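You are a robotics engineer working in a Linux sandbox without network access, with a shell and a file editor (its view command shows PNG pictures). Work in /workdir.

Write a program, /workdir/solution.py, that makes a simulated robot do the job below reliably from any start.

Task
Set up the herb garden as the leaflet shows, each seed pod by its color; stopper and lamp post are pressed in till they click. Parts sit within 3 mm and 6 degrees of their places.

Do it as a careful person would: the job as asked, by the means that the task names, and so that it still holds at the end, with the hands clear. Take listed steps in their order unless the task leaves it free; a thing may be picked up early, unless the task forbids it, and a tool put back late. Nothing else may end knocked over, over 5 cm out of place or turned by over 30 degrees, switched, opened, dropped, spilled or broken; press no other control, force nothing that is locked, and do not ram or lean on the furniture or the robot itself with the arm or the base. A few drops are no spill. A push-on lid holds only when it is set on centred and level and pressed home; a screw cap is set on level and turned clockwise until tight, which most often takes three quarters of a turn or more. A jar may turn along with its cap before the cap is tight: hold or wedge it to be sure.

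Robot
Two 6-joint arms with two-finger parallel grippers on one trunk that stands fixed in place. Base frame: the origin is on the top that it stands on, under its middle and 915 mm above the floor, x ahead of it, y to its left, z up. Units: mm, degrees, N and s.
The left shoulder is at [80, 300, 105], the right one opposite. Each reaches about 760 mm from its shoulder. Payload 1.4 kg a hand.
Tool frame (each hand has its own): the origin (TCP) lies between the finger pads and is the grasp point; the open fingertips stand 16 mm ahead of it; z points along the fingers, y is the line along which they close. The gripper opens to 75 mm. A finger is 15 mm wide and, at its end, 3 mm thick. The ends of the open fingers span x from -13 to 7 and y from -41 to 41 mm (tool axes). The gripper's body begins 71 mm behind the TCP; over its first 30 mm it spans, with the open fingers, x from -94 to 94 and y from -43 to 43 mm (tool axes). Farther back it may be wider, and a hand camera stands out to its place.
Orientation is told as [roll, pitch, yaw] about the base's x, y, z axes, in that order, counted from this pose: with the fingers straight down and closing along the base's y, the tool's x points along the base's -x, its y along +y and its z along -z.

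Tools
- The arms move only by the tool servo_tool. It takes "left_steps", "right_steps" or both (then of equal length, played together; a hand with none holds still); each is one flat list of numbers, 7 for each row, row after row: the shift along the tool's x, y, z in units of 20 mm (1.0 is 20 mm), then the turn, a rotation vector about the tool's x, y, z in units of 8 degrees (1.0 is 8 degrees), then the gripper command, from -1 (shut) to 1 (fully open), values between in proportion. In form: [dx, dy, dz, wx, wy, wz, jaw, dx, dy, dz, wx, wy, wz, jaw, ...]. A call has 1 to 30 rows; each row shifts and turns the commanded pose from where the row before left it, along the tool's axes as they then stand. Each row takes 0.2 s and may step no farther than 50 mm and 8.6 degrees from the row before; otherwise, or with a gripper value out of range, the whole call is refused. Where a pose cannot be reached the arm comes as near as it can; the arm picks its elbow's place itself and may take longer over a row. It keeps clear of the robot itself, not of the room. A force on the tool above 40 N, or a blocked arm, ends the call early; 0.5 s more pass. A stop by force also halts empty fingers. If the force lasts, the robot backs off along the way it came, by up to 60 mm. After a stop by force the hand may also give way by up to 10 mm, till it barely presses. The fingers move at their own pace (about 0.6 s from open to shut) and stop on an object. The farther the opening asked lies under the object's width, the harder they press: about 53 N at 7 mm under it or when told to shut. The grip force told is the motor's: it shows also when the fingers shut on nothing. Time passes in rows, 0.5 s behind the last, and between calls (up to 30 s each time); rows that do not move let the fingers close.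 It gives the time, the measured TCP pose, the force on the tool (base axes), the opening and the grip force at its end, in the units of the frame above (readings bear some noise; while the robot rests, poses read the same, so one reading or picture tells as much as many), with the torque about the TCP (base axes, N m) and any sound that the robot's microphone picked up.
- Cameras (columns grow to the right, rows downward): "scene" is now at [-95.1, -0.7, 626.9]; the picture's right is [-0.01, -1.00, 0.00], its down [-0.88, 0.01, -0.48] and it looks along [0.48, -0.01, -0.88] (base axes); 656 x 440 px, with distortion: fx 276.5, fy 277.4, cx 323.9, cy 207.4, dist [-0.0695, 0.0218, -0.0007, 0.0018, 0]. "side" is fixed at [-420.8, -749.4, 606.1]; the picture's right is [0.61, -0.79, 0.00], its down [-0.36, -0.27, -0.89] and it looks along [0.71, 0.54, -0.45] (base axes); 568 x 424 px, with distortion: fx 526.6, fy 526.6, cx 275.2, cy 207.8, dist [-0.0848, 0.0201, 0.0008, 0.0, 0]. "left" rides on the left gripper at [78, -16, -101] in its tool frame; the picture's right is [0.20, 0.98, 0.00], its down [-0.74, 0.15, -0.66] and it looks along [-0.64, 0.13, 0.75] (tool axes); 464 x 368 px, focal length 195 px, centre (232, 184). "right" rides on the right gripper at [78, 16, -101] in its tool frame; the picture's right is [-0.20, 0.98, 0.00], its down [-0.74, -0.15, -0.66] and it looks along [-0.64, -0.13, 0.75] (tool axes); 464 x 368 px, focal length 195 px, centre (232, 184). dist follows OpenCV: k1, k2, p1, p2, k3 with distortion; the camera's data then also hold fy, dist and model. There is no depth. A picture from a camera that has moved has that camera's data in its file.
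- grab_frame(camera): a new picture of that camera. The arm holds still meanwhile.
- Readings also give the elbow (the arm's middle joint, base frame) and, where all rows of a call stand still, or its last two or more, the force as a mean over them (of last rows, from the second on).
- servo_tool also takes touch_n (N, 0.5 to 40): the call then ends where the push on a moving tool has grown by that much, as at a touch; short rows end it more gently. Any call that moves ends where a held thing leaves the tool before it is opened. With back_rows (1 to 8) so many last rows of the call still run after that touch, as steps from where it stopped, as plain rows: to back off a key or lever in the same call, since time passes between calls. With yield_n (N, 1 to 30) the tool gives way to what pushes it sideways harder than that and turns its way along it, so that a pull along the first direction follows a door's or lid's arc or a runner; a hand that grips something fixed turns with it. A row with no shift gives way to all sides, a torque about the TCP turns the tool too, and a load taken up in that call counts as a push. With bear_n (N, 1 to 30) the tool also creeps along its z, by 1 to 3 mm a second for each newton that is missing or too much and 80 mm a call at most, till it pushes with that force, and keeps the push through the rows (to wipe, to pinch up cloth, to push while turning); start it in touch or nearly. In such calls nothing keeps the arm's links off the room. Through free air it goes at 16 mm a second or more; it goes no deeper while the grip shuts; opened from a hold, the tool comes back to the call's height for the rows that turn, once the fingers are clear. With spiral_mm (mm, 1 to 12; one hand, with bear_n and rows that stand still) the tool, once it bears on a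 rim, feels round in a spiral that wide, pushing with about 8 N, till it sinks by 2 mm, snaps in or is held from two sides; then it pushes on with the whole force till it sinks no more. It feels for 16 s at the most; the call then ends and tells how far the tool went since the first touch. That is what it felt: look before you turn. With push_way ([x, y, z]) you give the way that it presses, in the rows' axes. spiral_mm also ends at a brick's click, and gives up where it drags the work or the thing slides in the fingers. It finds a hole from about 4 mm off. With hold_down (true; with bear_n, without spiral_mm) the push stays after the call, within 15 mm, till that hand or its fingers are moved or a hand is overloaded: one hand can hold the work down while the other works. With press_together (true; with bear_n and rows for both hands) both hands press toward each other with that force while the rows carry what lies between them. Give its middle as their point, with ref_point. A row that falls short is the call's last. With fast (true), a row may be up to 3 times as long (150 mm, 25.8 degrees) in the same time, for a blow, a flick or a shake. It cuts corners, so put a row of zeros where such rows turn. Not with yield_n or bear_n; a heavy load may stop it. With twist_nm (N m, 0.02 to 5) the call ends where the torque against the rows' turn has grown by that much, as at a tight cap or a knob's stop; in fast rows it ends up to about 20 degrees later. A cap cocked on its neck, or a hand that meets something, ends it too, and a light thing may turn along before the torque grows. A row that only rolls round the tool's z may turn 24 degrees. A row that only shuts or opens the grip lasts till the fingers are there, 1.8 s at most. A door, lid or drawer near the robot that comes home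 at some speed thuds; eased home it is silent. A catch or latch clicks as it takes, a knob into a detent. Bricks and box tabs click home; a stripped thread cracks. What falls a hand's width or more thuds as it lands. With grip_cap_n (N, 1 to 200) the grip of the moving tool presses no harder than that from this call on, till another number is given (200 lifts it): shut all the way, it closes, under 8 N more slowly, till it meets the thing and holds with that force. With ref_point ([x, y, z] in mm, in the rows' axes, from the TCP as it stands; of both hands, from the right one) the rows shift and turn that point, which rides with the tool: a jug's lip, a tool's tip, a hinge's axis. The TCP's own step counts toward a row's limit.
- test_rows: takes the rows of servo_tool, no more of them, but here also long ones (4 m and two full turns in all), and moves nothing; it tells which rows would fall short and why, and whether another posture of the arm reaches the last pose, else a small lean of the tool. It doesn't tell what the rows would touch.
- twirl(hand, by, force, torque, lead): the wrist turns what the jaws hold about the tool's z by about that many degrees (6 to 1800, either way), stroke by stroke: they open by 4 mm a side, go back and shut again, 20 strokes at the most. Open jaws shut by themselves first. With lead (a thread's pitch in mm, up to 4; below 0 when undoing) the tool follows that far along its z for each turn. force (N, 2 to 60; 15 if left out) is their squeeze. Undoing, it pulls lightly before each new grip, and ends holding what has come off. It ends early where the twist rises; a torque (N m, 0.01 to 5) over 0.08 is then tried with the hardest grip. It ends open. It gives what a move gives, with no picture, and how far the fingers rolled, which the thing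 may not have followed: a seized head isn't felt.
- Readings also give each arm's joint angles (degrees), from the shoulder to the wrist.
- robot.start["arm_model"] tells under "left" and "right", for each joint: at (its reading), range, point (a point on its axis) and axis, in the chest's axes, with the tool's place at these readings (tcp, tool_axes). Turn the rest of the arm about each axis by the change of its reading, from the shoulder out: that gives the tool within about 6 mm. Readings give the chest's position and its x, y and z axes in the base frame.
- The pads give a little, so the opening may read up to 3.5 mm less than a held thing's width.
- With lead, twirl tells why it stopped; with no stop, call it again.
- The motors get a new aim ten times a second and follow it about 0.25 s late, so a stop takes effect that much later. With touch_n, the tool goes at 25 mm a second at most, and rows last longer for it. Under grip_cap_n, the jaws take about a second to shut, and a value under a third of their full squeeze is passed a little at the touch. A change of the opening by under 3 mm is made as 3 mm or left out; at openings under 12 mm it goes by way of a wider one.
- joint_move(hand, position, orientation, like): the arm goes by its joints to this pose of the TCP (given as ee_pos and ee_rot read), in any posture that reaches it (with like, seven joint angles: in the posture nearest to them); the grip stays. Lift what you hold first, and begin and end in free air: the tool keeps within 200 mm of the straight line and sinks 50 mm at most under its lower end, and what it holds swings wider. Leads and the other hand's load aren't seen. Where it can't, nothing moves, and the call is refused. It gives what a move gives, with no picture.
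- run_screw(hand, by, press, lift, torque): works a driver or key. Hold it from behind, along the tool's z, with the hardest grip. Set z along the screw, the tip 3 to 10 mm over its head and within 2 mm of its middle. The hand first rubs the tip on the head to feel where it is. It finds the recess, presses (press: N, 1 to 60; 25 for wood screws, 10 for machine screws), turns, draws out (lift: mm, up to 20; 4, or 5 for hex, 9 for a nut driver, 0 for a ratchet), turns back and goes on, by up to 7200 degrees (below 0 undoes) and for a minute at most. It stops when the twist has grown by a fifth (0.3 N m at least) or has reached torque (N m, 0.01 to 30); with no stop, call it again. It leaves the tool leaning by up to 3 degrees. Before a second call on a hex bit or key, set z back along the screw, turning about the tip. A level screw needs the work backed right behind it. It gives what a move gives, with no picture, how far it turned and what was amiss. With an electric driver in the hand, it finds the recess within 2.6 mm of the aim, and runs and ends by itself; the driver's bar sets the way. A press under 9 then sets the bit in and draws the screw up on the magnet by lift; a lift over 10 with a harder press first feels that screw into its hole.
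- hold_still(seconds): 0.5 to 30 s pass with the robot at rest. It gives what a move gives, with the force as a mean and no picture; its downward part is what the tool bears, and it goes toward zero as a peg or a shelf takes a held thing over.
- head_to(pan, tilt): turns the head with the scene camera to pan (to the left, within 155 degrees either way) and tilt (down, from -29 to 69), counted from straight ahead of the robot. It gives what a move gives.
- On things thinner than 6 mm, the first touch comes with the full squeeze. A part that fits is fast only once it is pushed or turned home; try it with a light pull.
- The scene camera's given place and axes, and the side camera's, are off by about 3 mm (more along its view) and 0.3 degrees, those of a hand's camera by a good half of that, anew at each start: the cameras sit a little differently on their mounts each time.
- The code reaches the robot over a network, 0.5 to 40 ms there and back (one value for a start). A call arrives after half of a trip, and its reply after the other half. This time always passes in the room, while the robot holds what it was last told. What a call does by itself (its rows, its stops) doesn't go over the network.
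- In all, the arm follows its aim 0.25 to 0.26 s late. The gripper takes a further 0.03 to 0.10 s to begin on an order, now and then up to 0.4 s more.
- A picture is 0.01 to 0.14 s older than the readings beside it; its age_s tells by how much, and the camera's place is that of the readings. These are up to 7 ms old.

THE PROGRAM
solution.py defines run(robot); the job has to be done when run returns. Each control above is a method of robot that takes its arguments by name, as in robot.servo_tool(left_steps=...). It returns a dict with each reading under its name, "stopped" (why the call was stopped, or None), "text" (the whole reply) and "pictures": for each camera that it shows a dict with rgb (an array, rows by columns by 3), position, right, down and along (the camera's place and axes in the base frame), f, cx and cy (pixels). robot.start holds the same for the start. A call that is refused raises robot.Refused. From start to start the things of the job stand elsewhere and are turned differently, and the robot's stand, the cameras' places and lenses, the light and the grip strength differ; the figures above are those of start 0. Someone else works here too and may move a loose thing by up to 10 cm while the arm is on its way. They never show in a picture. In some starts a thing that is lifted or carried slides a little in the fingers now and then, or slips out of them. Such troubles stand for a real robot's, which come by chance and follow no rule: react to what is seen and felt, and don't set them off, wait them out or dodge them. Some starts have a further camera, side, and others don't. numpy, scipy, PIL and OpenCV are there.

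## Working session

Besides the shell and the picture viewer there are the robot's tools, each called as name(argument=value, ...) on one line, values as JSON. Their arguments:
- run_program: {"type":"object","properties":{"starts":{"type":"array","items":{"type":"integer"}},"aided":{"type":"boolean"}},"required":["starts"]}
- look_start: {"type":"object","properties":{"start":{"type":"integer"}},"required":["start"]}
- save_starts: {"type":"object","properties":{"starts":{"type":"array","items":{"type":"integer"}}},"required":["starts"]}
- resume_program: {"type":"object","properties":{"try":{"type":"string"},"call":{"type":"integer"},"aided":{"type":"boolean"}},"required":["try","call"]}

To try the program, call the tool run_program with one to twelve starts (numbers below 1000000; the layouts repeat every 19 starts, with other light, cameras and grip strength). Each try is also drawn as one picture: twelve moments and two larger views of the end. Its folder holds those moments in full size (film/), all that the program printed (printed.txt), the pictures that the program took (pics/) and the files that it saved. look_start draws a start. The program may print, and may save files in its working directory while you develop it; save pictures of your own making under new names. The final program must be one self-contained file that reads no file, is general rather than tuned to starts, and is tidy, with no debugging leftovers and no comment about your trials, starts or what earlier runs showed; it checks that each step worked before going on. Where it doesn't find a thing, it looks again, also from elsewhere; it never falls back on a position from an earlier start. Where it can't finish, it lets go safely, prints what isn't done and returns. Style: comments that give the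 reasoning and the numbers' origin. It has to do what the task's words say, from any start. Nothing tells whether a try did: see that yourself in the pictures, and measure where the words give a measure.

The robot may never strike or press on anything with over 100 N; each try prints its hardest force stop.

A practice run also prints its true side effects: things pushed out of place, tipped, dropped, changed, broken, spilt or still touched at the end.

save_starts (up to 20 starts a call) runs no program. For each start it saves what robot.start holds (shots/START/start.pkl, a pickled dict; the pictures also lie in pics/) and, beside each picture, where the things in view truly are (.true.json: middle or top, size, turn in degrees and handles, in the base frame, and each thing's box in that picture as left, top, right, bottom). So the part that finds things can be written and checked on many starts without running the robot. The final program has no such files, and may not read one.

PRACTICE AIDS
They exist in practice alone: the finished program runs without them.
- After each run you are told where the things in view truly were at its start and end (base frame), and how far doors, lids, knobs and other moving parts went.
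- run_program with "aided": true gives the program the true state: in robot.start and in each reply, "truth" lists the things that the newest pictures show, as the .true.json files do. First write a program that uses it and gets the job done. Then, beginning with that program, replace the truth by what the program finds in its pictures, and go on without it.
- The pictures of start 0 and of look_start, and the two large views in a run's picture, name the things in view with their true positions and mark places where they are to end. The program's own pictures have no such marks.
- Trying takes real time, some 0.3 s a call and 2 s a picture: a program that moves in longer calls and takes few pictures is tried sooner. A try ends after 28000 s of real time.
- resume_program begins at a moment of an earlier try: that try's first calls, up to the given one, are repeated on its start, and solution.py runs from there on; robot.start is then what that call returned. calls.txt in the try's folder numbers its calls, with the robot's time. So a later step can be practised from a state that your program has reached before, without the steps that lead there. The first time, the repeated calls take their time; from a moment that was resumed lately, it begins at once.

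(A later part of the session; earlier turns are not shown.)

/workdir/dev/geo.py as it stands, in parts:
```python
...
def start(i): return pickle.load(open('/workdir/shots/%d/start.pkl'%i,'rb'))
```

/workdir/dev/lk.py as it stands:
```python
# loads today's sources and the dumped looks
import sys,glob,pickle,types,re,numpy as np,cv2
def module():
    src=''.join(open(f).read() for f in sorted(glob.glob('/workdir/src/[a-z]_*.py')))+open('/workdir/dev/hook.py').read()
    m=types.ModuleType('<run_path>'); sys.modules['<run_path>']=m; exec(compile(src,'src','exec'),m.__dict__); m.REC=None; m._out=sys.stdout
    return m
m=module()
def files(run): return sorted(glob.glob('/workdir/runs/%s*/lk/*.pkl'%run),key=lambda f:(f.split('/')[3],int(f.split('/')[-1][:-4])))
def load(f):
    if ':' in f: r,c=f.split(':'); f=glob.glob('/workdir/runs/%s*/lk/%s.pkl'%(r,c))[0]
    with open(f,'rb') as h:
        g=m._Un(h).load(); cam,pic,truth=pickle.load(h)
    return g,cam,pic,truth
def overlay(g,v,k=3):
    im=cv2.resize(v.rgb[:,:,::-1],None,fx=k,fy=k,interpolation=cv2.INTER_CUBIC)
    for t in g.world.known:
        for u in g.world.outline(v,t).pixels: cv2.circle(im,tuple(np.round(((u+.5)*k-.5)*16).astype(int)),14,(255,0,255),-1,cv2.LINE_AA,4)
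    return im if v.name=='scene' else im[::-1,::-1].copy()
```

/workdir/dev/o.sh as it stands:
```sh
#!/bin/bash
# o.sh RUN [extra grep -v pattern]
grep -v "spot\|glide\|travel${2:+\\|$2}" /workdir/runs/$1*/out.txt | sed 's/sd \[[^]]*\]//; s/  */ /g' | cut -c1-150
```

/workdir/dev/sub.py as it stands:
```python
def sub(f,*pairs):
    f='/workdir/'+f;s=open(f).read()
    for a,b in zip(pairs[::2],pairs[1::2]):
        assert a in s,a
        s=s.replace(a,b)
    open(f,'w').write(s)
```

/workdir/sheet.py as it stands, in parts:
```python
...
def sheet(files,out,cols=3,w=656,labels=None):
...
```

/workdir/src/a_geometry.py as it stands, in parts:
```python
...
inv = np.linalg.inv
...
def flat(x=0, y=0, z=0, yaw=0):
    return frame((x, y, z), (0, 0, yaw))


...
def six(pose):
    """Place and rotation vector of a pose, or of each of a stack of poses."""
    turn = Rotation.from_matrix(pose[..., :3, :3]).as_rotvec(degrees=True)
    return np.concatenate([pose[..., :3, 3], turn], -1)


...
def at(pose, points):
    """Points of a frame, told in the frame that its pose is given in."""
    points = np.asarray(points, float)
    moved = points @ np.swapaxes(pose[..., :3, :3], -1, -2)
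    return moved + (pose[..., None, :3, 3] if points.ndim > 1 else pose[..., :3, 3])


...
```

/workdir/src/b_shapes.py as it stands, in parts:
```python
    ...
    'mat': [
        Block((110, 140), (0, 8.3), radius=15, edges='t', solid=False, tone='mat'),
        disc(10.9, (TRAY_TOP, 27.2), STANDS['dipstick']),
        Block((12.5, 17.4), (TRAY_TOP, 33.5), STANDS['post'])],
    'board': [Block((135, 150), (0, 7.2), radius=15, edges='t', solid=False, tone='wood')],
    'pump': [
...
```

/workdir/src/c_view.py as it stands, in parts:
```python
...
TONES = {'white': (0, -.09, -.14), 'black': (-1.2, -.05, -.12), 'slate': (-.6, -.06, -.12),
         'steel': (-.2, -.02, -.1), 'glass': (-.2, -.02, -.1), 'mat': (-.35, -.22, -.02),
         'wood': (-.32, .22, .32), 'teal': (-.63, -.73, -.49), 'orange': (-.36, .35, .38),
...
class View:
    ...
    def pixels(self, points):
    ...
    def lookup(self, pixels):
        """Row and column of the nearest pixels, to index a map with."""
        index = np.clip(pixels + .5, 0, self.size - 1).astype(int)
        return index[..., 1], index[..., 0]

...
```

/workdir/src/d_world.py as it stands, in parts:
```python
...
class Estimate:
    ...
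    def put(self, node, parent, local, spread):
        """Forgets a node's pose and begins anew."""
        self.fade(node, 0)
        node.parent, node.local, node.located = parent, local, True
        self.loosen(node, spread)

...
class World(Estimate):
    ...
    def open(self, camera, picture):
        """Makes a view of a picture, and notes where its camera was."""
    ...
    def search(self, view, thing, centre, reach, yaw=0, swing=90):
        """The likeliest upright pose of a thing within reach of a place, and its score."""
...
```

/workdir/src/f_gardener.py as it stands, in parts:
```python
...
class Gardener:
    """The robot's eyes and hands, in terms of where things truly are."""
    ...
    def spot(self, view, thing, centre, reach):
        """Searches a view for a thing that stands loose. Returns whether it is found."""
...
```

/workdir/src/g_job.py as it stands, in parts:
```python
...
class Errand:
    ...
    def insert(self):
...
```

```bash
cd /workdir/dev; cat survey.py; cat t6.py; ls ../runs/014_start0 ../runs/015_start0 ../runs/015_start0/lk | head -60; head -30 ../runs/015_start0/out.txt | cut -c1-150
```

```text
def run(robot):
    arms={s:Arm(robot,s) for s in ('left','right')}
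    rng=np.random.default_rng(0)
    for s,a in arms.items():
        sg=1 if s=='left' else -1
        try:
            r=robot.joint_move(hand=s,position=robot.start[s+'_ee_pos'],orientation=robot.start[s+'_ee_rot']); p=a.pose; a.take(r); note('jm',six(inv(p)@a.pose),r['t'],r['text'][-200:] if s=='left' else '')
        except robot.Refused as e: note('refused',e)
        out=a.pose[:2,3]-a.pivots[0,:2]; b=np.degrees(np.arctan2(out[1],out[0]))
        def post(b,r): return a.solve(hand_pose((*(a.pivots[0,:2]+r*np.array([np.cos(np.radians(b)),np.sin(np.radians(b))])),300),b,40))
        q1,m1=post(b,300);q2,m2=post(105*sg,300);q3,m3=post(105*sg,440)
        a.follow(np.r_[a.sweep(a.joints,q1),a.sweep(q1,q2),a.sweep(q2,q3)]); note(s,q3,m3,a.joints-q3)
        a.back=q2
    for pan in (22,-22):
        robot.head_to(pan=pan,tilt=52); robot.grab_frame(camera='scene')
    for s,a,L in (('left',arms['left'],[((230,360,270),0,35),((250,330,160),-10,15),((270,90,170),-20,15)]),('right',arms['right'],[((250,-420,260),0,30),((290,-420,140),0,12),((250,-10,170),20,20)])):
        a.follow(a.sweep(a.joints,a.back))
        for p,y,l in L:
            q,m=a.solve(hand_pose(p,y,l)); r=a.follow(a.sweep(a.joints,q)); note(s,'err',a.joints-q,a.pose[:3,3]-p,r['stopped'])
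            robot.grab_frame(camera=s)
        # small moves
        for k in range(6):
            for dz,st in ((-12,3),(-8,2)):
                g=raised(a.pose,dz); q=a.solve(g)[0]; a.follow(a.line(a.pose,g,st)); note(' down',dz,'err',np.round(a.joints-q,2).tolist(),a.pose[:3,3]-g[:3,3])
                if dz==-12:
                    for m in (2,.6):
                        d=np.r_[rng.normal(size=2)*m,0]; J=a.forward(a.joints)[1]; dq=np.zeros(6); dq[3:5]=np.linalg.solve(J[:2,3:5],d[:2]); p=a.pose; q=a.joints+dq
                        a.follow([q,q]); note('   wrist',np.round(dq[3:5],2).tolist(),'err',np.round(a.joints-q,2).tolist(),d,a.pose[:3,3]-p[:3,3]-d)
            g=raised(a.pose,20)@flat(*rng.normal(size=2)*5); q=a.solve(g)[0]; a.follow(a.line(a.pose,g,6)); note(' up err',np.round(a.joints-q,2).tolist(),a.pose[:3,3]-g[:3,3])
            if k==2: break
        if s=='left':
            q,m=a.solve(hand_pose((250,330,200),0,30)); a.follow(a.sweep(a.joints,q))
from lk import *
m.CLEAR=m.FAINT=-9
g,cam,pic,_=load('021:457');w=g.world;v=w.open(cam,pic);h=w.hands[cam];p0=h.pose
w.loosen(h,3*w.SWAY)
th=[t for t in w.known if t.parent not in w.hands.values()]
for i in range(3): sc=w.align(v,th);print(m.six(m.inv(p0)@h.pose),np.round(list(sc.values()),2)*10);w.loosen(h,2*w.SWAY)
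im=overlay(g,v);cv2.imwrite('/workdir/v/a.png',im[600:,:900])
../runs/014_start0:
calls.txt
film
film.png
log.pkl
out.txt
ov
pics
printed.txt
solution.py
state_11.pkl

../runs/015_start0:
calls.txt
film
film.png
log.pkl
out.txt
ov
pics
printed.txt
solution.py
state_105.pkl
state_118.pkl
state_159.pkl
state_171.pkl
state_20.pkl
state_34.pkl
state_63.pkl
state_76.pkl
   look 17 scene post 0.37
   spot mat 0.25 [332.2 395.7   0.   -0.   -0.  -93.3]
   spot deck 0.87 [251.8 374.5   0.    0.    0.   -5.6]
   spot pump 0.77 [354.9 264.7   0.    0.    0.   -4. ]
   spot stopper 0.94 [362.5 338.8   0.    0.    0.    0. ]
   look 19 scene post 0.18
   spot board 0.82 [ 362.7 -423.1    0.     0.     0.     1.7]
   spot hood 0.87 [ 372.8 -421.7    9.     0.     0.     2.6]
   spot green pod 0.86 [ 259.6 -428.3    9.     0.     0.     0. ]
   spot red pod 0.79 [ 266.1 -549.     9.     0.     0.     0. ]
   spot yellow pod 0.76 [ 253.5 -308.5    9.     0.     0.     0. ]
   spot purple pod 0.86 [ 255.8 -368.6    9.     0.     0.     0. ]
   spot blue pod 0.88 [ 263.8 -489.2    9.     0.     0.     0. ]
   spot dome 1.24 [ 321.5 -425.1    9.     0.     0.     0. ]
   spot dome 1.25 [ 318.8 -364.2    9.     0.     0.     0. ]
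   spot dome 1.27 [ 316.2 -304.3    9.     0.     0.     0. ]
   spot dome 1.22 [ 324.8 -484.7    9.     0.     0.     0. ]
   spot dome 0.91 [ 327.3 -545.5    9.     0.     0.     0. ]
## call 20 t 25
== pump tank
   travel left [190.  525.3 300. ] room 18 at 301 [ 3.1  0.3 -2.4 -0.4  0.1 -0.2] 
   plan cost 1.8 lean 27 turn 0 spin 0
   travel left [349.  264.  108.4] room 18 at 300 [ 2.3 -0.1 -0.6  0.3  0.4 -0.2] 
   look 24 left post 0.28
   glide [-1.7  1.9 -0.8 -0.  -0.   0.2] [-0.4  0.1  2.6] 
   look 26 left deck 0.27 post 0.24
   glide [-1.   0.3 -0.1 -0.1 -0.1 -0.4] [0.  1.1 2.3] 
   width 39.6
   look 30 left tank 0.31 deck 0.31
   in hand [ 2.4 -0.7 -1.4  0.3 -0.3  0.3] [2.  1.5 1.5 0.3 0.3 0.5]ls: cannot access '../runs/015_start0/lk': No such file or directory
```

```bash
cd /workdir/dev; cat > sv.py <<'EOF'
# offline survey on the saved start pictures
from lk import *
import json,time
sys.path.insert(0,'/workdir');from sheet import sheet
m.note=lambda *a:None
class R:
    def __init__(s,st): s.start=st
ims=[]
for s in sys.argv[1:] or sorted(map(int,[d.split('/')[-1] for d in glob.glob('/workdir/shots/*')])):
    st=pickle.load(open('/workdir/shots/%s/start.pkl'%s,'rb'));g=m.Gardener(R(st));w=g.world
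    T=json.load(open(glob.glob('/workdir/shots/%s/pics/*scene.true.json'%s)[0])); T=T if isinstance(T,list) else T['things']
    v=w.open('scene',st['pictures']['scene']);o='%7s'%s
    dk=[t for t in T if 'deck' in t['name']][0];deck=m.flat(*dk['centre'][:2],9,dk['yaw']+90)
    for n,c in (('tank',(300,0,0)),('mat',(300,380,0)),('board',(300,-380,0))):
        p,sc=w.search(v,w[n],np.array(c,float),300);ok=g.spot(v,w[n],c,300)
        o+=' %s %.2f %d'%(n,sc,ok)
        if n=='mat': o+=' %s'%m.six(m.inv(deck)@(w[n].pose if ok else p))[[0,1,5]]
    print(o)
EOF
time python sv.py
```

```text
      0 tank 0.66 1 mat 0.27 0 [33.2  6.4  0.6] board 0.84 1
      1 tank 0.75 1 mat 0.24 0 [  5.8 -15.2 -90. ] board 0.83 1
      2 tank 0.66 1 mat 0.27 0 [39.9  2.3  0.3] board 0.82 1
      3 tank 0.73 1 mat 0.29 0 [37.3 -0.9  0.1] board 0.84 1
      4 tank 0.68 1 mat 0.24 0 [  6.6 -20.8 -91. ] board 0.73 1
      5 tank 0.64 1 mat 0.26 0 [  5.7 -11.4 -89.3] board 0.84 1
      6 tank 0.71 1 mat 0.31 0 [37.8  4.1 -0.2] board 0.84 1
      7 tank 0.64 1 mat 0.31 0 [40.8 -3.7 -0.7] board 0.81 1
      8 tank 0.64 1 mat 0.28 0 [  7.3 -11.2 -91.1] board 0.81 1
      9 tank 0.69 1 mat 0.26 0 [38.7 -2.9 -0.5] board 0.81 1
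     10 tank 0.75 1 mat 0.28 0 [34.5 -1.2 -1.5] board 0.80 1
     11 tank 0.71 1 mat 0.28 0 [34.8 -1.4 -1. ] board 0.81 1
     12 tank 0.67 1 mat 0.25 0 [40.6  5.7 -0.1] board 0.83 1
     13 tank 0.71 1 mat 0.19 0 [27.2  1.9  1.4] board 0.81 1
     14 tank 0.72 1 mat 0.30 0 [31.9 -2.5 -0.4] board 0.81 1
     15 tank 0.67 1 mat 0.24 0 [  3.8 -17.6 -90.9] board 0.80 1
     16 tank 0.77 1 mat 0.26 0 [ 13.3  -8.8 -89.3] board 0.86 1
     17 tank 0.70 1 mat 0.27 0 [37.6 -6.5 -0.5] board 0.84 1
     18 tank 0.74 1 mat 0.30 0 [38.8 -0.1 -0.2] board 0.81 1
     19 tank 0.67 1 mat 0.30 0 [36.6  1.2  2.1] board 0.81 1
     38 tank 0.70 1 mat 0.29 0 [32.6 -2.3  0.3] board 0.86 1
   1001 tank 0.69 1 mat 0.26 0 [35.5 -0.  -1. ] board 0.78 1
   2002 tank 0.64 1 mat 0.29 0 [33.9 -2.8 -1.8] board 0.81 1
   3003 tank 0.74 1 mat 0.30 0 [30.6  0.4 -0.3] board 0.82 1
  40004 tank 0.67 1 mat 0.22 0 [40.7 -6.6 -0.8] board 0.79 1
  50005 tank 0.72 1 mat 0.26 0 [37.   0.3 -0.2] board 0.81 1
  60006 tank 0.72 1 mat 0.27 0 [ 11.2 -17.9 -89. ] board 0.81 1
 123456 tank 0.66 1 mat 0.20 0 [-13.3   6.1   0.4] board 0.81 1
 700007 tank 0.70 1 mat 0.28 0 [41.6 -2.  -0.4] board 0.83 1
 800008 tank 0.69 1 mat 0.21 0 [ 29.9 -25.3   1.3] board 0.78 1
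 900009 tank 0.74 1 mat 0.25 0 [  5.3 -15.7 -89.6] board 0.75 1
real	1m32.526s
user	1m40.176s
sys	0m0.280s
```

```bash
cd /workdir/dev; cat > t10.py <<'EOF'
from lk import *
import json
sys.path.insert(0,'/workdir');from sheet import sheet
m.note=lambda *a:None
class R:
    def __init__(s,st): s.start=st
ims=[]
for s in (0,1,4,13,16,123456,800008,40004):
    st=pickle.load(open('/workdir/shots/%s/start.pkl'%s,'rb'));g=m.Gardener(R(st));w=g.world
    T=json.load(open(glob.glob('/workdir/shots/%s/pics/*scene.true.json'%s)[0])); T=T if isinstance(T,list) else T['things']
    v=w.open('scene',st['pictures']['scene'])
    dk=[t for t in T if 'deck' in t['name']][0];deck=m.flat(*dk['centre'][:2],9,dk['yaw']+90)
    w.put(w['mat'],None,deck@m.flat(36,0,-9),np.zeros(6))
    P=m.at(m.inv(v.camera.pose)@deck,[(x,y,0) for x in (-30,0,30,60,90) for y in (-125,125)])
    print(s,np.round(np.median(v.image[v.lookup(v.pixels(P))]-v.counter,0)*100))
    ims.append(overlay(g,v)[350:800,250:850])
sheet(ims,'/workdir/v/a.png',4,400,list('01234567'))
EOF
python t10.py
```

```text
0 [ -6. -17.  -4.]
1 [-15. -15.  -3.]
4 [ -8. -10.  -1.]
13 [ -5. -18.  -6.]
16 [-11. -17.  -2.]
123456 [ -5. -18.  -5.]
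800008 [ -9. -16.  -5.]
40004 [-4. -6.  1.]
```

View /workdir/v/a.png

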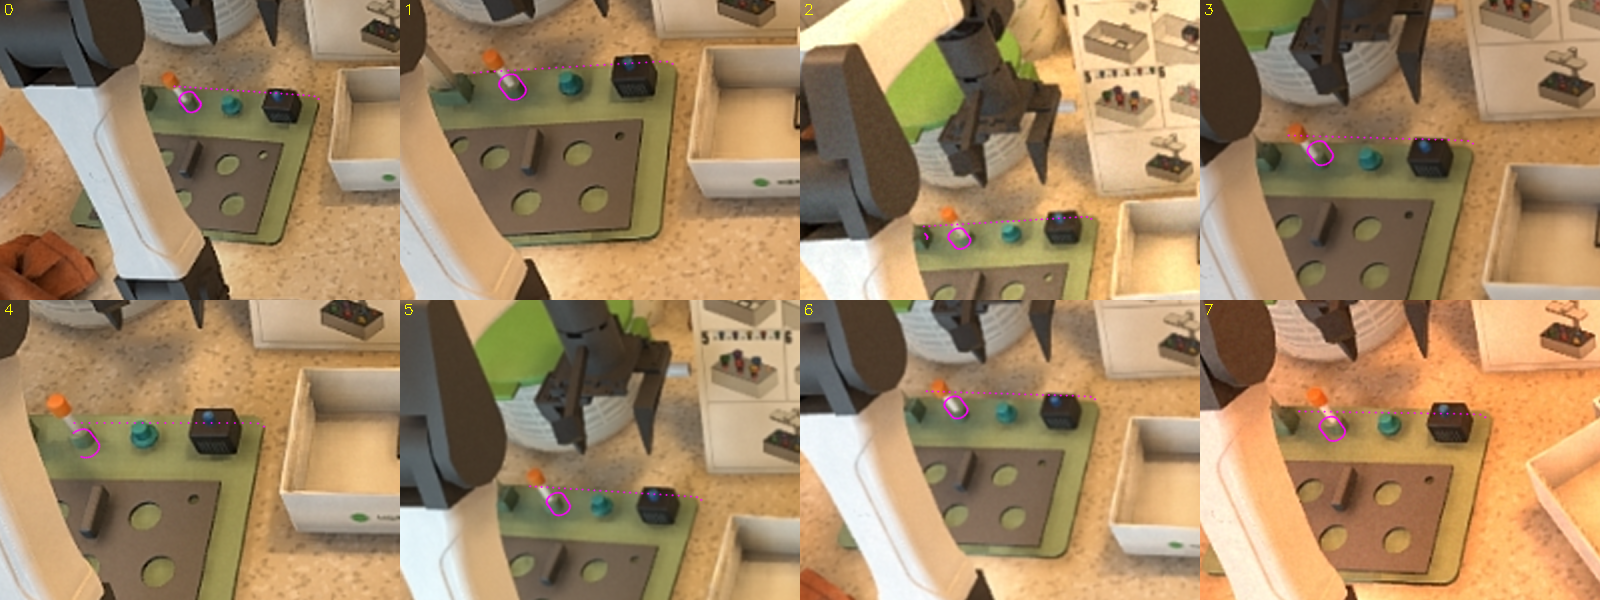

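```bash
cd /workdir/dev; python - <<'EOF'
from sub import sub
sub('src/b_shapes.py',"radius=15, edges='t', solid=False, tone='mat'","radius=15, edges='tb', solid=False, tone='mat'","radius=15, edges='t', solid=False, tone='wood'","radius=15, edges='tb', solid=False, tone='wood'")
sub('src/c_view.py',"'mat': (-.35, -.22, -.02)","'mat': (-.3, -.19, -.03)")
s=open('sv.py').read()
s=s.replace("        if n=='mat': o+=' %s'%m.six(m.inv(deck)@(w[n].pose if ok else p))[[0,1,5]]\n","""        if n=='mat':
            P=w[n].pose if ok else p
            o+=' %s'%m.six(m.inv(P)@deck)[[0,1,5]]
            for t in T:
                if t['name'].split()[-1] in ('dipstick','stopper','pump','post'): o+=' %s %s'%(t['name'].split()[-1][:4],np.round(m.at(m.inv(P),t['centre'])[:2]))
""").replace("('tank',(300,0,0)),","")
open('sv.py','w').write(s)
EOF
time python sv.py
```

```text
      0 mat 0.41 1 [-34.8  -7.    0.7] pump [  81. -104.] dips [79. 36.] stop [ 80. -30.] board 0.87 1
      1 mat 0.43 1 [-37.2   0.3   0.1] pump [  77. -100.] dips [76. 40.] stop [ 77. -25.] board 0.86 1
      2 mat 0.40 1 [-40.9  -1.4  -0.4] pump [  72. -101.] dips [73. 38.] stop [ 73. -27.] board 0.86 1
      3 mat 0.44 1 [-37.9  -0.3  -0. ] pump [  76. -101.] dips [77. 40.] stop [ 76. -25.] board 0.81 1
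      4 mat 0.32 0 [-39.2   2.7   0.3] pump [ 75. -98.] dips [75. 42.] stop [ 75. -23.] board 0.82 1
      5 mat 0.38 1 [-34.5  -1.5  -0. ] pump [  80. -102.] dips [80. 38.] stop [ 80. -27.] board 0.82 1
      6 mat 0.42 1 [-38.9 -12.6   0.5] pump [  76. -111.] dips [75. 28.] stop [ 76. -36.] board 0.83 1
      7 mat 0.44 1 [-39.8   0.4   0.5] pump [ 75. -99.] dips [74. 41.] stop [ 75. -24.] board 0.81 1
      8 mat 0.40 1 [-37.1  -1.1  -0. ] pump [  76. -101.] dips [77. 39.] stop [ 76. -26.] board 0.88 1
      9 mat 0.37 1 [-39.6  -5.3   0.7] pump [  75. -104.] dips [74. 35.] stop [ 75. -29.] board 0.91 1
     10 mat 0.45 1 [-35.6  -4.4   0.8] pump [  80. -103.] dips [78. 37.] stop [ 79. -28.] board 0.87 1
     11 mat 0.43 1 [-38.5  -2.7   0.4] pump [  75. -103.] dips [75. 36.] stop [ 75. -28.] board 0.84 1
     12 mat 0.40 1 [-40.9 -13.4   1. ] pump [  75. -111.] dips [73. 29.] stop [ 74. -36.] board 0.83 1
     13 mat 0.40 1 [-29.5  -0.4  -0.7] pump [  83. -100.] dips [85. 39.] stop [ 84. -26.] board 0.86 1
     14 mat 0.39 1 [-34.4  -0.3  -0.2] pump [  80. -100.] dips [79. 39.] stop [ 79. -25.] board 0.81 1
     15 mat 0.37 1 [-34.5   3.2  -0.6] pump [ 79. -97.] dips [79. 42.] stop [ 79. -22.] board 0.81 1
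     16 mat 0.43 1 [-47.4  -8.5   1.1] pump [  68. -106.] dips [66. 34.] stop [ 68. -31.] board 0.75 1
     17 mat 0.44 1 [-38.7   3.7   0.3] pump [ 75. -96.] dips [75. 43.] stop [ 75. -22.] board 0.88 1
     18 mat 0.43 1 [-39.1  -1.7   0.5] pump [  75. -101.] dips [75. 38.] stop [ 75. -27.] board 0.85 1
     19 mat 0.44 1 [-38.   -3.8  -0.2] pump [  77. -103.] dips [76. 37.] stop [ 76. -29.] board 0.88 1
     38 mat 0.43 1 [-33.8   0.8  -0.4] pump [ 80. -98.] dips [81. 41.] stop [ 80. -24.] board 0.89 1
   1001 mat 0.35 0 [-34.3  -1.1  -0.2] pump [  79. -100.] dips [80. 40.] stop [ 79. -26.] board 0.80 1
   2002 mat 0.40 1 [-33.2   1.1  -0.8] pump [  79. -100.] dips [82. 39.] stop [ 81. -26.] board 0.81 1
   3003 mat 0.44 1 [-32.    0.1  -0.3] pump [  82. -101.] dips [82. 40.] stop [ 82. -26.] board 0.84 1
  40004 mat 0.30 0 [-42.9   1.8   0.8] pump [ 72. -97.] dips [71. 42.] stop [ 71. -22.] board 0.85 1
  50005 mat 0.40 1 [-37.7   0.6  -0.1] pump [  76. -100.] dips [77. 40.] stop [ 77. -25.] board 0.92 1
  60006 mat 0.42 1 [-43.4   0.7   0.4] pump [  71. -100.] dips [71. 40.] stop [ 71. -25.] board 0.84 1
 123456 mat 0.38 1 [-36.2  -4.2  -0.5] pump [  77. -104.] dips [78. 36.] stop [ 77. -29.] board 0.85 1
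 700007 mat 0.40 1 [-42.5  -1.8   0.3] pump [  71. -102.] dips [72. 38.] stop [ 72. -26.] board 0.89 1
 800008 mat 0.35 0 [-31.    4.7  -0.8] pump [ 82. -95.] dips [83. 44.] stop [ 82. -21.] board 0.85 1
 900009 mat 0.33 0 [-34.6   0.7  -0.1] pump [  79. -100.] dips [80. 40.] stop [ 79. -25.] board 0.82 1
real	0m54.245s
user	0m59.795s
sys	0m0.264s
```

```bash
cd /workdir/runs; cat 009*/out.txt | grep -v "^jm\|text" | cut -c1-130 | head -60
```

```text
right_elbow: [116.2, -407.0, 348.9]
chest position: [0.0, 0.2, 104.9]
chest axes: [[1.0, 0.0, 0.0], [0.0, 1.0, 0.0], [0.0, 0.0, 1.0]]
head pan, tilt: [-2.5, 61.3]
left [-105.    24.9   37.2   78.    90.    -0. ] 0.0002612611724660616 [-0.8 -0.6  2.  -1.3  0.1 -1.4]
right [-105.    24.8   37.2   77.9   90.    -0. ] 0.0002563408742954401 [-0.3 -0.3  1.  -0.6 -0.8  0.1]
left err [ 0.3 -0.8  0.3  0.1  0.2  0.3] [-2.5 -2.   0.5] None
left err [-0.1  0.7  0.4 -0.5  0.1 -0.1] [ 1.1  1.  -4.1] None
left err [-0.1  0.5  0.3 -0.5 -0.1 -0.4] [ 1.5 -1.  -3.7] None
 down -12 err [0.06, -0.14, 0.44, -0.58, 0.12, 0.32] [ 0.4 -0.7 -1.2]
   wrist [-0.09, -0.0] err [-0.08, -0.03, 0.09, -0.46, -0.1, -0.04] [ 0.3 -0.3  0. ] [ 1.2 -1.  -0.1]
   wrist [-0.05, 0.11] err [0.04, -0.06, 0.05, -0.11, 0.01, 0.11] [0.4 0.1 0. ] [ 0.  -0.4  0.1]
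 down -8 err [0.08, -0.07, -0.12, -0.03, 0.01, 0.05] [ 0.1 -0.7  0.9]
 up err [-0.29, 0.46, 0.24, 0.08, 0.01, -0.2] [ 0.7  1.8 -3.4]
 down -12 err [-0.05, -0.12, 0.1, -0.25, -0.12, -0.08] [ 0.4 -0.4  0.2]
   wrist [-0.13, 1.09] err [0.04, -0.0, -0.02, -0.37, 0.24, -0.01] [2.6 1.9 0. ] [ 1.5 -0.8  0.3]
   wrist [-0.05, -0.29] err [-0.02, -0.08, 0.07, -0.12, -0.37, 0.05] [-0.4 -0.8  0. ] [-0.6 -0.8  0.1]
 down -8 err [-0.03, 0.2, -0.25, 0.01, -0.1, -0.04] [ 0.7 -0.8  0.2]
 up err [-0.19, 0.56, -0.15, 0.06, -0.18, -0.22] [ 1.  -0.1 -2.2]
 down -12 err [-0.07, 0.05, -0.08, 0.08, -0.15, -0.06] [0.  0.  0.1]
   wrist [0.72, -1.21] err [-0.02, -0.31, 0.44, 0.21, -0.14, -0.0] [-4.7 -0.4  0. ] [-2.2  1.7 -0.8]
   wrist [0.06, -0.29] err [0.04, -0.06, 0.08, 0.48, -0.21, -0.1] [-0.7 -0.4  0. ] [-2.3  1.1 -0.2]
 down -8 err [-0.03, -0.11, -0.02, -0.21, -0.28, 0.04] [ 0.2 -1.1  0.7]
 up err [0.17, 0.43, 0.12, -0.06, 0.11, 0.02] [-0.2 -0.6 -2.7]
right err [ 0.1 -0.7  0.3  0.2  0.   0.1] [-2.3  2.5  0.7] None
right err [-0.2  0.4  0.5 -0.3  0.  -0.4] [-0.9 -0.7 -4. ] None
right err [-0.  -0.1  0.8 -0.1  0.1 -0.1] [-1.  -2.5 -3.2] None
 down -12 err [0.28, 0.1, 0.35, -0.04, 0.36, 0.45] [-1.2 -0.2 -2.2]
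   wrist [-0.52, -0.13] err [-0.04, -0.38, 0.55, -0.67, -0.18, -0.06] [0.8 2.1 0. ] [-0.   0.5  0. ]
   wrist [-0.15, -0.17] err [-0.01, 0.09, -0.08, -0.3, -0.42, 0.08] [-0.1  0.8  0. ] [-0.1  2.1  0.1]
 down -8 err [0.02, -0.01, -0.13, 0.0, -0.01, -0.01] [0.1 0.5 0.7]
 up err [-0.18, 0.03, 0.42, -0.44, 0.01, 0.02] [ 1.2 -0.2 -2. ]
 down -12 err [-0.02, 0.15, -0.1, -0.03, -0.31, -0.11] [-0.3  0.9 -0.4]
   wrist [-0.27, 0.49] err [-0.03, -0.03, 0.14, -0.13, -0.04, -0.1] [1.8 0.2 0. ] [ 0.1 -0.1 -0.2]
   wrist [0.17, -0.03] err [-0.13, -0.41, 0.52, -0.08, -0.05, -0.08] [-0.4 -0.6  0. ] [-0.5 -2.  -0.3]
 down -8 err [0.19, 0.21, -0.37, 0.12, 0.12, 0.17] [-0.2  1.5  0.6]
 up err [-0.0, 0.02, 0.33, -0.07, 0.04, 0.06] [-0.3 -0.8 -1.7]
 down -12 err [-0.02, -0.2, 0.37, -0.2, -0.03, -0.12] [-0.3 -0.7 -0.6]
   wrist [0.34, -0.51] err [-0.02, -0.1, 0.27, 0.02, -0.47, -0.08] [-2.  -0.4  0. ] [-1.7 -0.4 -1.1]
   wrist [-0.05, -0.09] err [-0.05, 0.06, -0.13, 0.18, -0.35, -0.03] [-0.1  0.3  0. ] [-0.7  0.2  0.2]
 down -8 err [0.07, 0.22, -0.62, 0.42, 0.02, 0.06] [0.1 0.9 1.6]
 up err [-0.06, 0.03, 0.44, 0.06, 0.04, -0.04] [-0.5 -1.8 -2.4]
right_elbow: [115.9, -406.0, 348.9]
chest position: [-0.1, 0.1, 105.0]
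chest axes: [[1.0, 0.0, 0.0], [0.0, 1.0, 0.0], [0.0, 0.0, 1.0]]
head pan, tilt: [-2.5, 58.6]
left [-105.    24.8   37.2   77.9   90.     0. ] 0.0002572986216070309 [-0.3  0.2  0.2  0.   0.8 -0.9]
right [-105.    24.8   37.3   77.9   90.    -0. ] 0.00025061562930722025 [-0.3  0.3 -0.1  0.1 -0.8  0. ]
left err [-0.1 -0.8  0.3  0.2 -0.2  0. ] [-2.8 -1.9  0.6] None
left err [-0.1  0.6  0.4 -0.2  0.3  0.1] [ 0.2  1.3 -3.5] None
left err [ 0.2  0.6 -0.  -0.6  0.3  0.3] [ 2.2 -2.6 -2.5] None
 down -12 err [0.03, -0.12, 0.2, -0.2, 0.23, 0.21] [ 0.3  0.2 -0.3]
   wrist [-0.09, -0.0] err [0.0, -0.0, 0.01, -0.06, -0.05, -0.01] [ 0.3 -0.3  0. ] [ 0.  -0.2  0. ]
   wrist [-0.05, 0.11] err [0.0, 0.04, -0.07, -0.1, 0.45, 0.08] [0.4 0.1 0. ] [1.4 0.3 0.2]
 down -8 err [0.01, 0.0, 0.13, -0.13, 0.0, 0.01] [ 0.  -0.1 -0.6]
 up err [-0.09, 0.32, 0.19, 0.0, -0.09, -0.23] [-0.   0.6 -2.5]
 down -12 err [-0.16, 0.26, -0.19, -0.07, -0.24, -0.06] [ 1.  -0.7 -0.4]
   wrist [-0.13, 1.09] err [0.0, -0.26, 0.27, -0.42, 0.43, -0.14] [2.6 1.9 0. ] [1.3 0.6 0.3]
   wrist [-0.05, -0.29] err [-0.0, -0.01, 0.1, -0.19, -0.55, -0.13] [-0.4 -0.8  0. ] [-0.8 -1.3 -0.4]
 down -8 err [0.03, 0.08, 0.02, -0.11, 0.01, 0.03] [ 0.2 -0.4 -0.5]
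```

```bash
cd /workdir; grep -n "Step(" dev/f_job_old.py | cut -c1-170; grep -n "def enter" -A32 dev/f_job_old.py | cut -c1-150; grep -n "def lined_up" -A10 dev/f_job_old.py | cut -c1-150; dev/o.sh 017 'look' | head -40
```

```text
5:class Step(NamedTuple):
21:    Step('pump', 'left', 'tank', (CRADLE_X, 0, TANK_FLOOR), 6.3, (3, 3.5), (-2, 16, 33.6), 39.5, 22, 40),
22:    Step('deck', 'left', 'tank', (0, 0, 66.7), 9.3, (2, 3.2), (9, 7, 23), 11, 15, 50),
23:    Step('dipstick', 'left', 'deck', (*DIPSTICK_HOLE, DECK_TOP - 50), 50, (0, 0), (0, 52, 66), 16, 3, 30),
24:    Step('stopper', 'left', 'deck', (*STOPPER_HOLE, DECK_TOP - 6.3), 6.3, (0, 0), (0, 14, 23), 16, 12, 50, True),
25:    *(Step(colour + ' pod', 'right', 'deck', (*POD_HOLES[colour], DECK_TOP - POD_RING), POD_RING, (0, 0),
27:    *(Step('dome', 'right', colour + ' pod', (0, 0, POD_FLOOR), POD_TOP - POD_FLOOR, (0, 0),
29:    Step('post', 'left', 'tank', (SOCKET_X, 0, 35), 40.5, (4, 6), (0, POST_TOP - 40, POST_TOP), 23, 30, 50, True),
30:    Step('hood', 'right', 'post', (-SLEEVE_X, 0, POST_TOP - 30), 30, (-3.5, -5), (48, 13, 26.3), 30, 35, 50)]
## call 63 t 0
== deck tank
 plan cost 1.1 lean 15 turn 0 spin 0
 width 11.5
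 in hand [ 0.4 -0.8 0.5 0. -0.2 0.2] [1.7 1.4 1.5 0.2 0.2 0.2]
 hover [-3.6 6.3 38.6 2. 2.7 0.6] [-3.6 4.6 -4.4]
 seen [-2.5 3.1 21.7 1.7 3.3 -0.1] [ 0. -0.2 0.9]
 touch [-3. 4.3 12.8 2.1 3.4 0.1] [1. 0.3 2.1]
 slid [ 1.3 -0.8 11.6 1.9 3.2 0. ] [-5.9 6.7 -3.4]
 sunk [ 1.3 -1.1 3.6 0.2 0. -0.1] [ 4. -2.7 0.7]
 IN [ 0.3 -0.2 1.8 0.7 -0.2 -0.1] [ 4. -2.7 0.7]
 seen [-1.1 3.4 22.8 2.1 3.2 -0.1] [ 1.9 -1.1 0.5]
 touch [-4.1 3.5 12.4 2.2 3.5 0.1] [ 3.9 -3.1 0.2]
 slid [ 1.2 -0.1 12.2 2.3 3.2 -0.3] [-6.2 6.4 -3.8]
 sunk [ 1.6 0.3 1.5 0.3 0.1 -0.2] [ 4. -2.1 0.8]
 IN [ 0.4 -0.5 1.5 0.5 -0.2 -0.1] [ 4. -2.1 0.8]
 down [-0.3 0.7 -0.3 -0. -0.1 0. ] [ 3.4 -4.2 1.8]
 seen [ 0.1 -0.2 0. -0.1 -0.2 0.1] [ 3.4 -4.2 1.8]
 released [ 0. -0.3 -0.2 -0.1 -0.1 0.1] [-0.2 -0.1 -2.9]
## call 98 t 84
== dipstick deck
 plan cost 0.2 lean 20 turn 0 spin -45
 width 15.8
 in hand [ 1.5 -1.2 0.9 -0.5 -0.1 -0.2] [1.8 1.4 1.5 0.3 0.4 0.3]
 hover [ 2. -1.1 82. 0.2 3.9 -0. ] [-5.8 7.5 -5.2]
 seen [-1.6 -1. 60.2 -0.1 7.5 0. ] [-6.6 6.5 -4.6]
 touch [-5.2 0. 51. -0. 8.2 0. ] [ 5.5 -5.8 4.9]
 slid [17.3 -1.1 51. -0.3 5.7 0. ] [-4.1 4.5 -1.9]
 sunk [21.6 -1.8 51.9 -0.4 -4. -0. ] [ 5.4 -4.8 4.2]
 BLOCKED [20.3 -1.7 50.7 -0.4 -3.7 -0. ] [ 5.4 -4.8 4.2]
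 seen [-2.6 -0. 60. 0. 7.9 -0. ] [-1.6 2.2 -0.5]
 touch [-4.7 -0.3 50.8 -0.1 8.3 0. ] [ 5.4 -5.7 4.3]
 slid [15.6 -1.2 50.5 -0.3 5.9 0. ] [-6.5 7. -4.2]
 sunk [21.5 -1.6 51.3 -0.3 -4.1 -0. ] [ 5.6 -5. 4. ]
 BLOCKED [21. -1.2 50.5 -0.2 -3.8 -0. ] [ 5.6 -5. 4. ]
 seen [-3.7 -1.2 56.7 -0.1 8.4 0. ] [-0.3 0.4 1.3]
 touch [-5.3 -1.3 50.7 -0.1 8.4 0. ] [ 5.6 -7. 5.3]
 slid [20.8 -3.1 51.5 -0.4 5.2 0. ] [-0.9 0.5 0.2]
 sunk [22.2 -0.9 50.8 -0.2 -4.1 -0. ] [ 5.8 -5.1 3.8]
 BLOCKED [21.7 0.3 50.1 0. -3.7 0. ] [ 5.8 -5.1 3.8]
```

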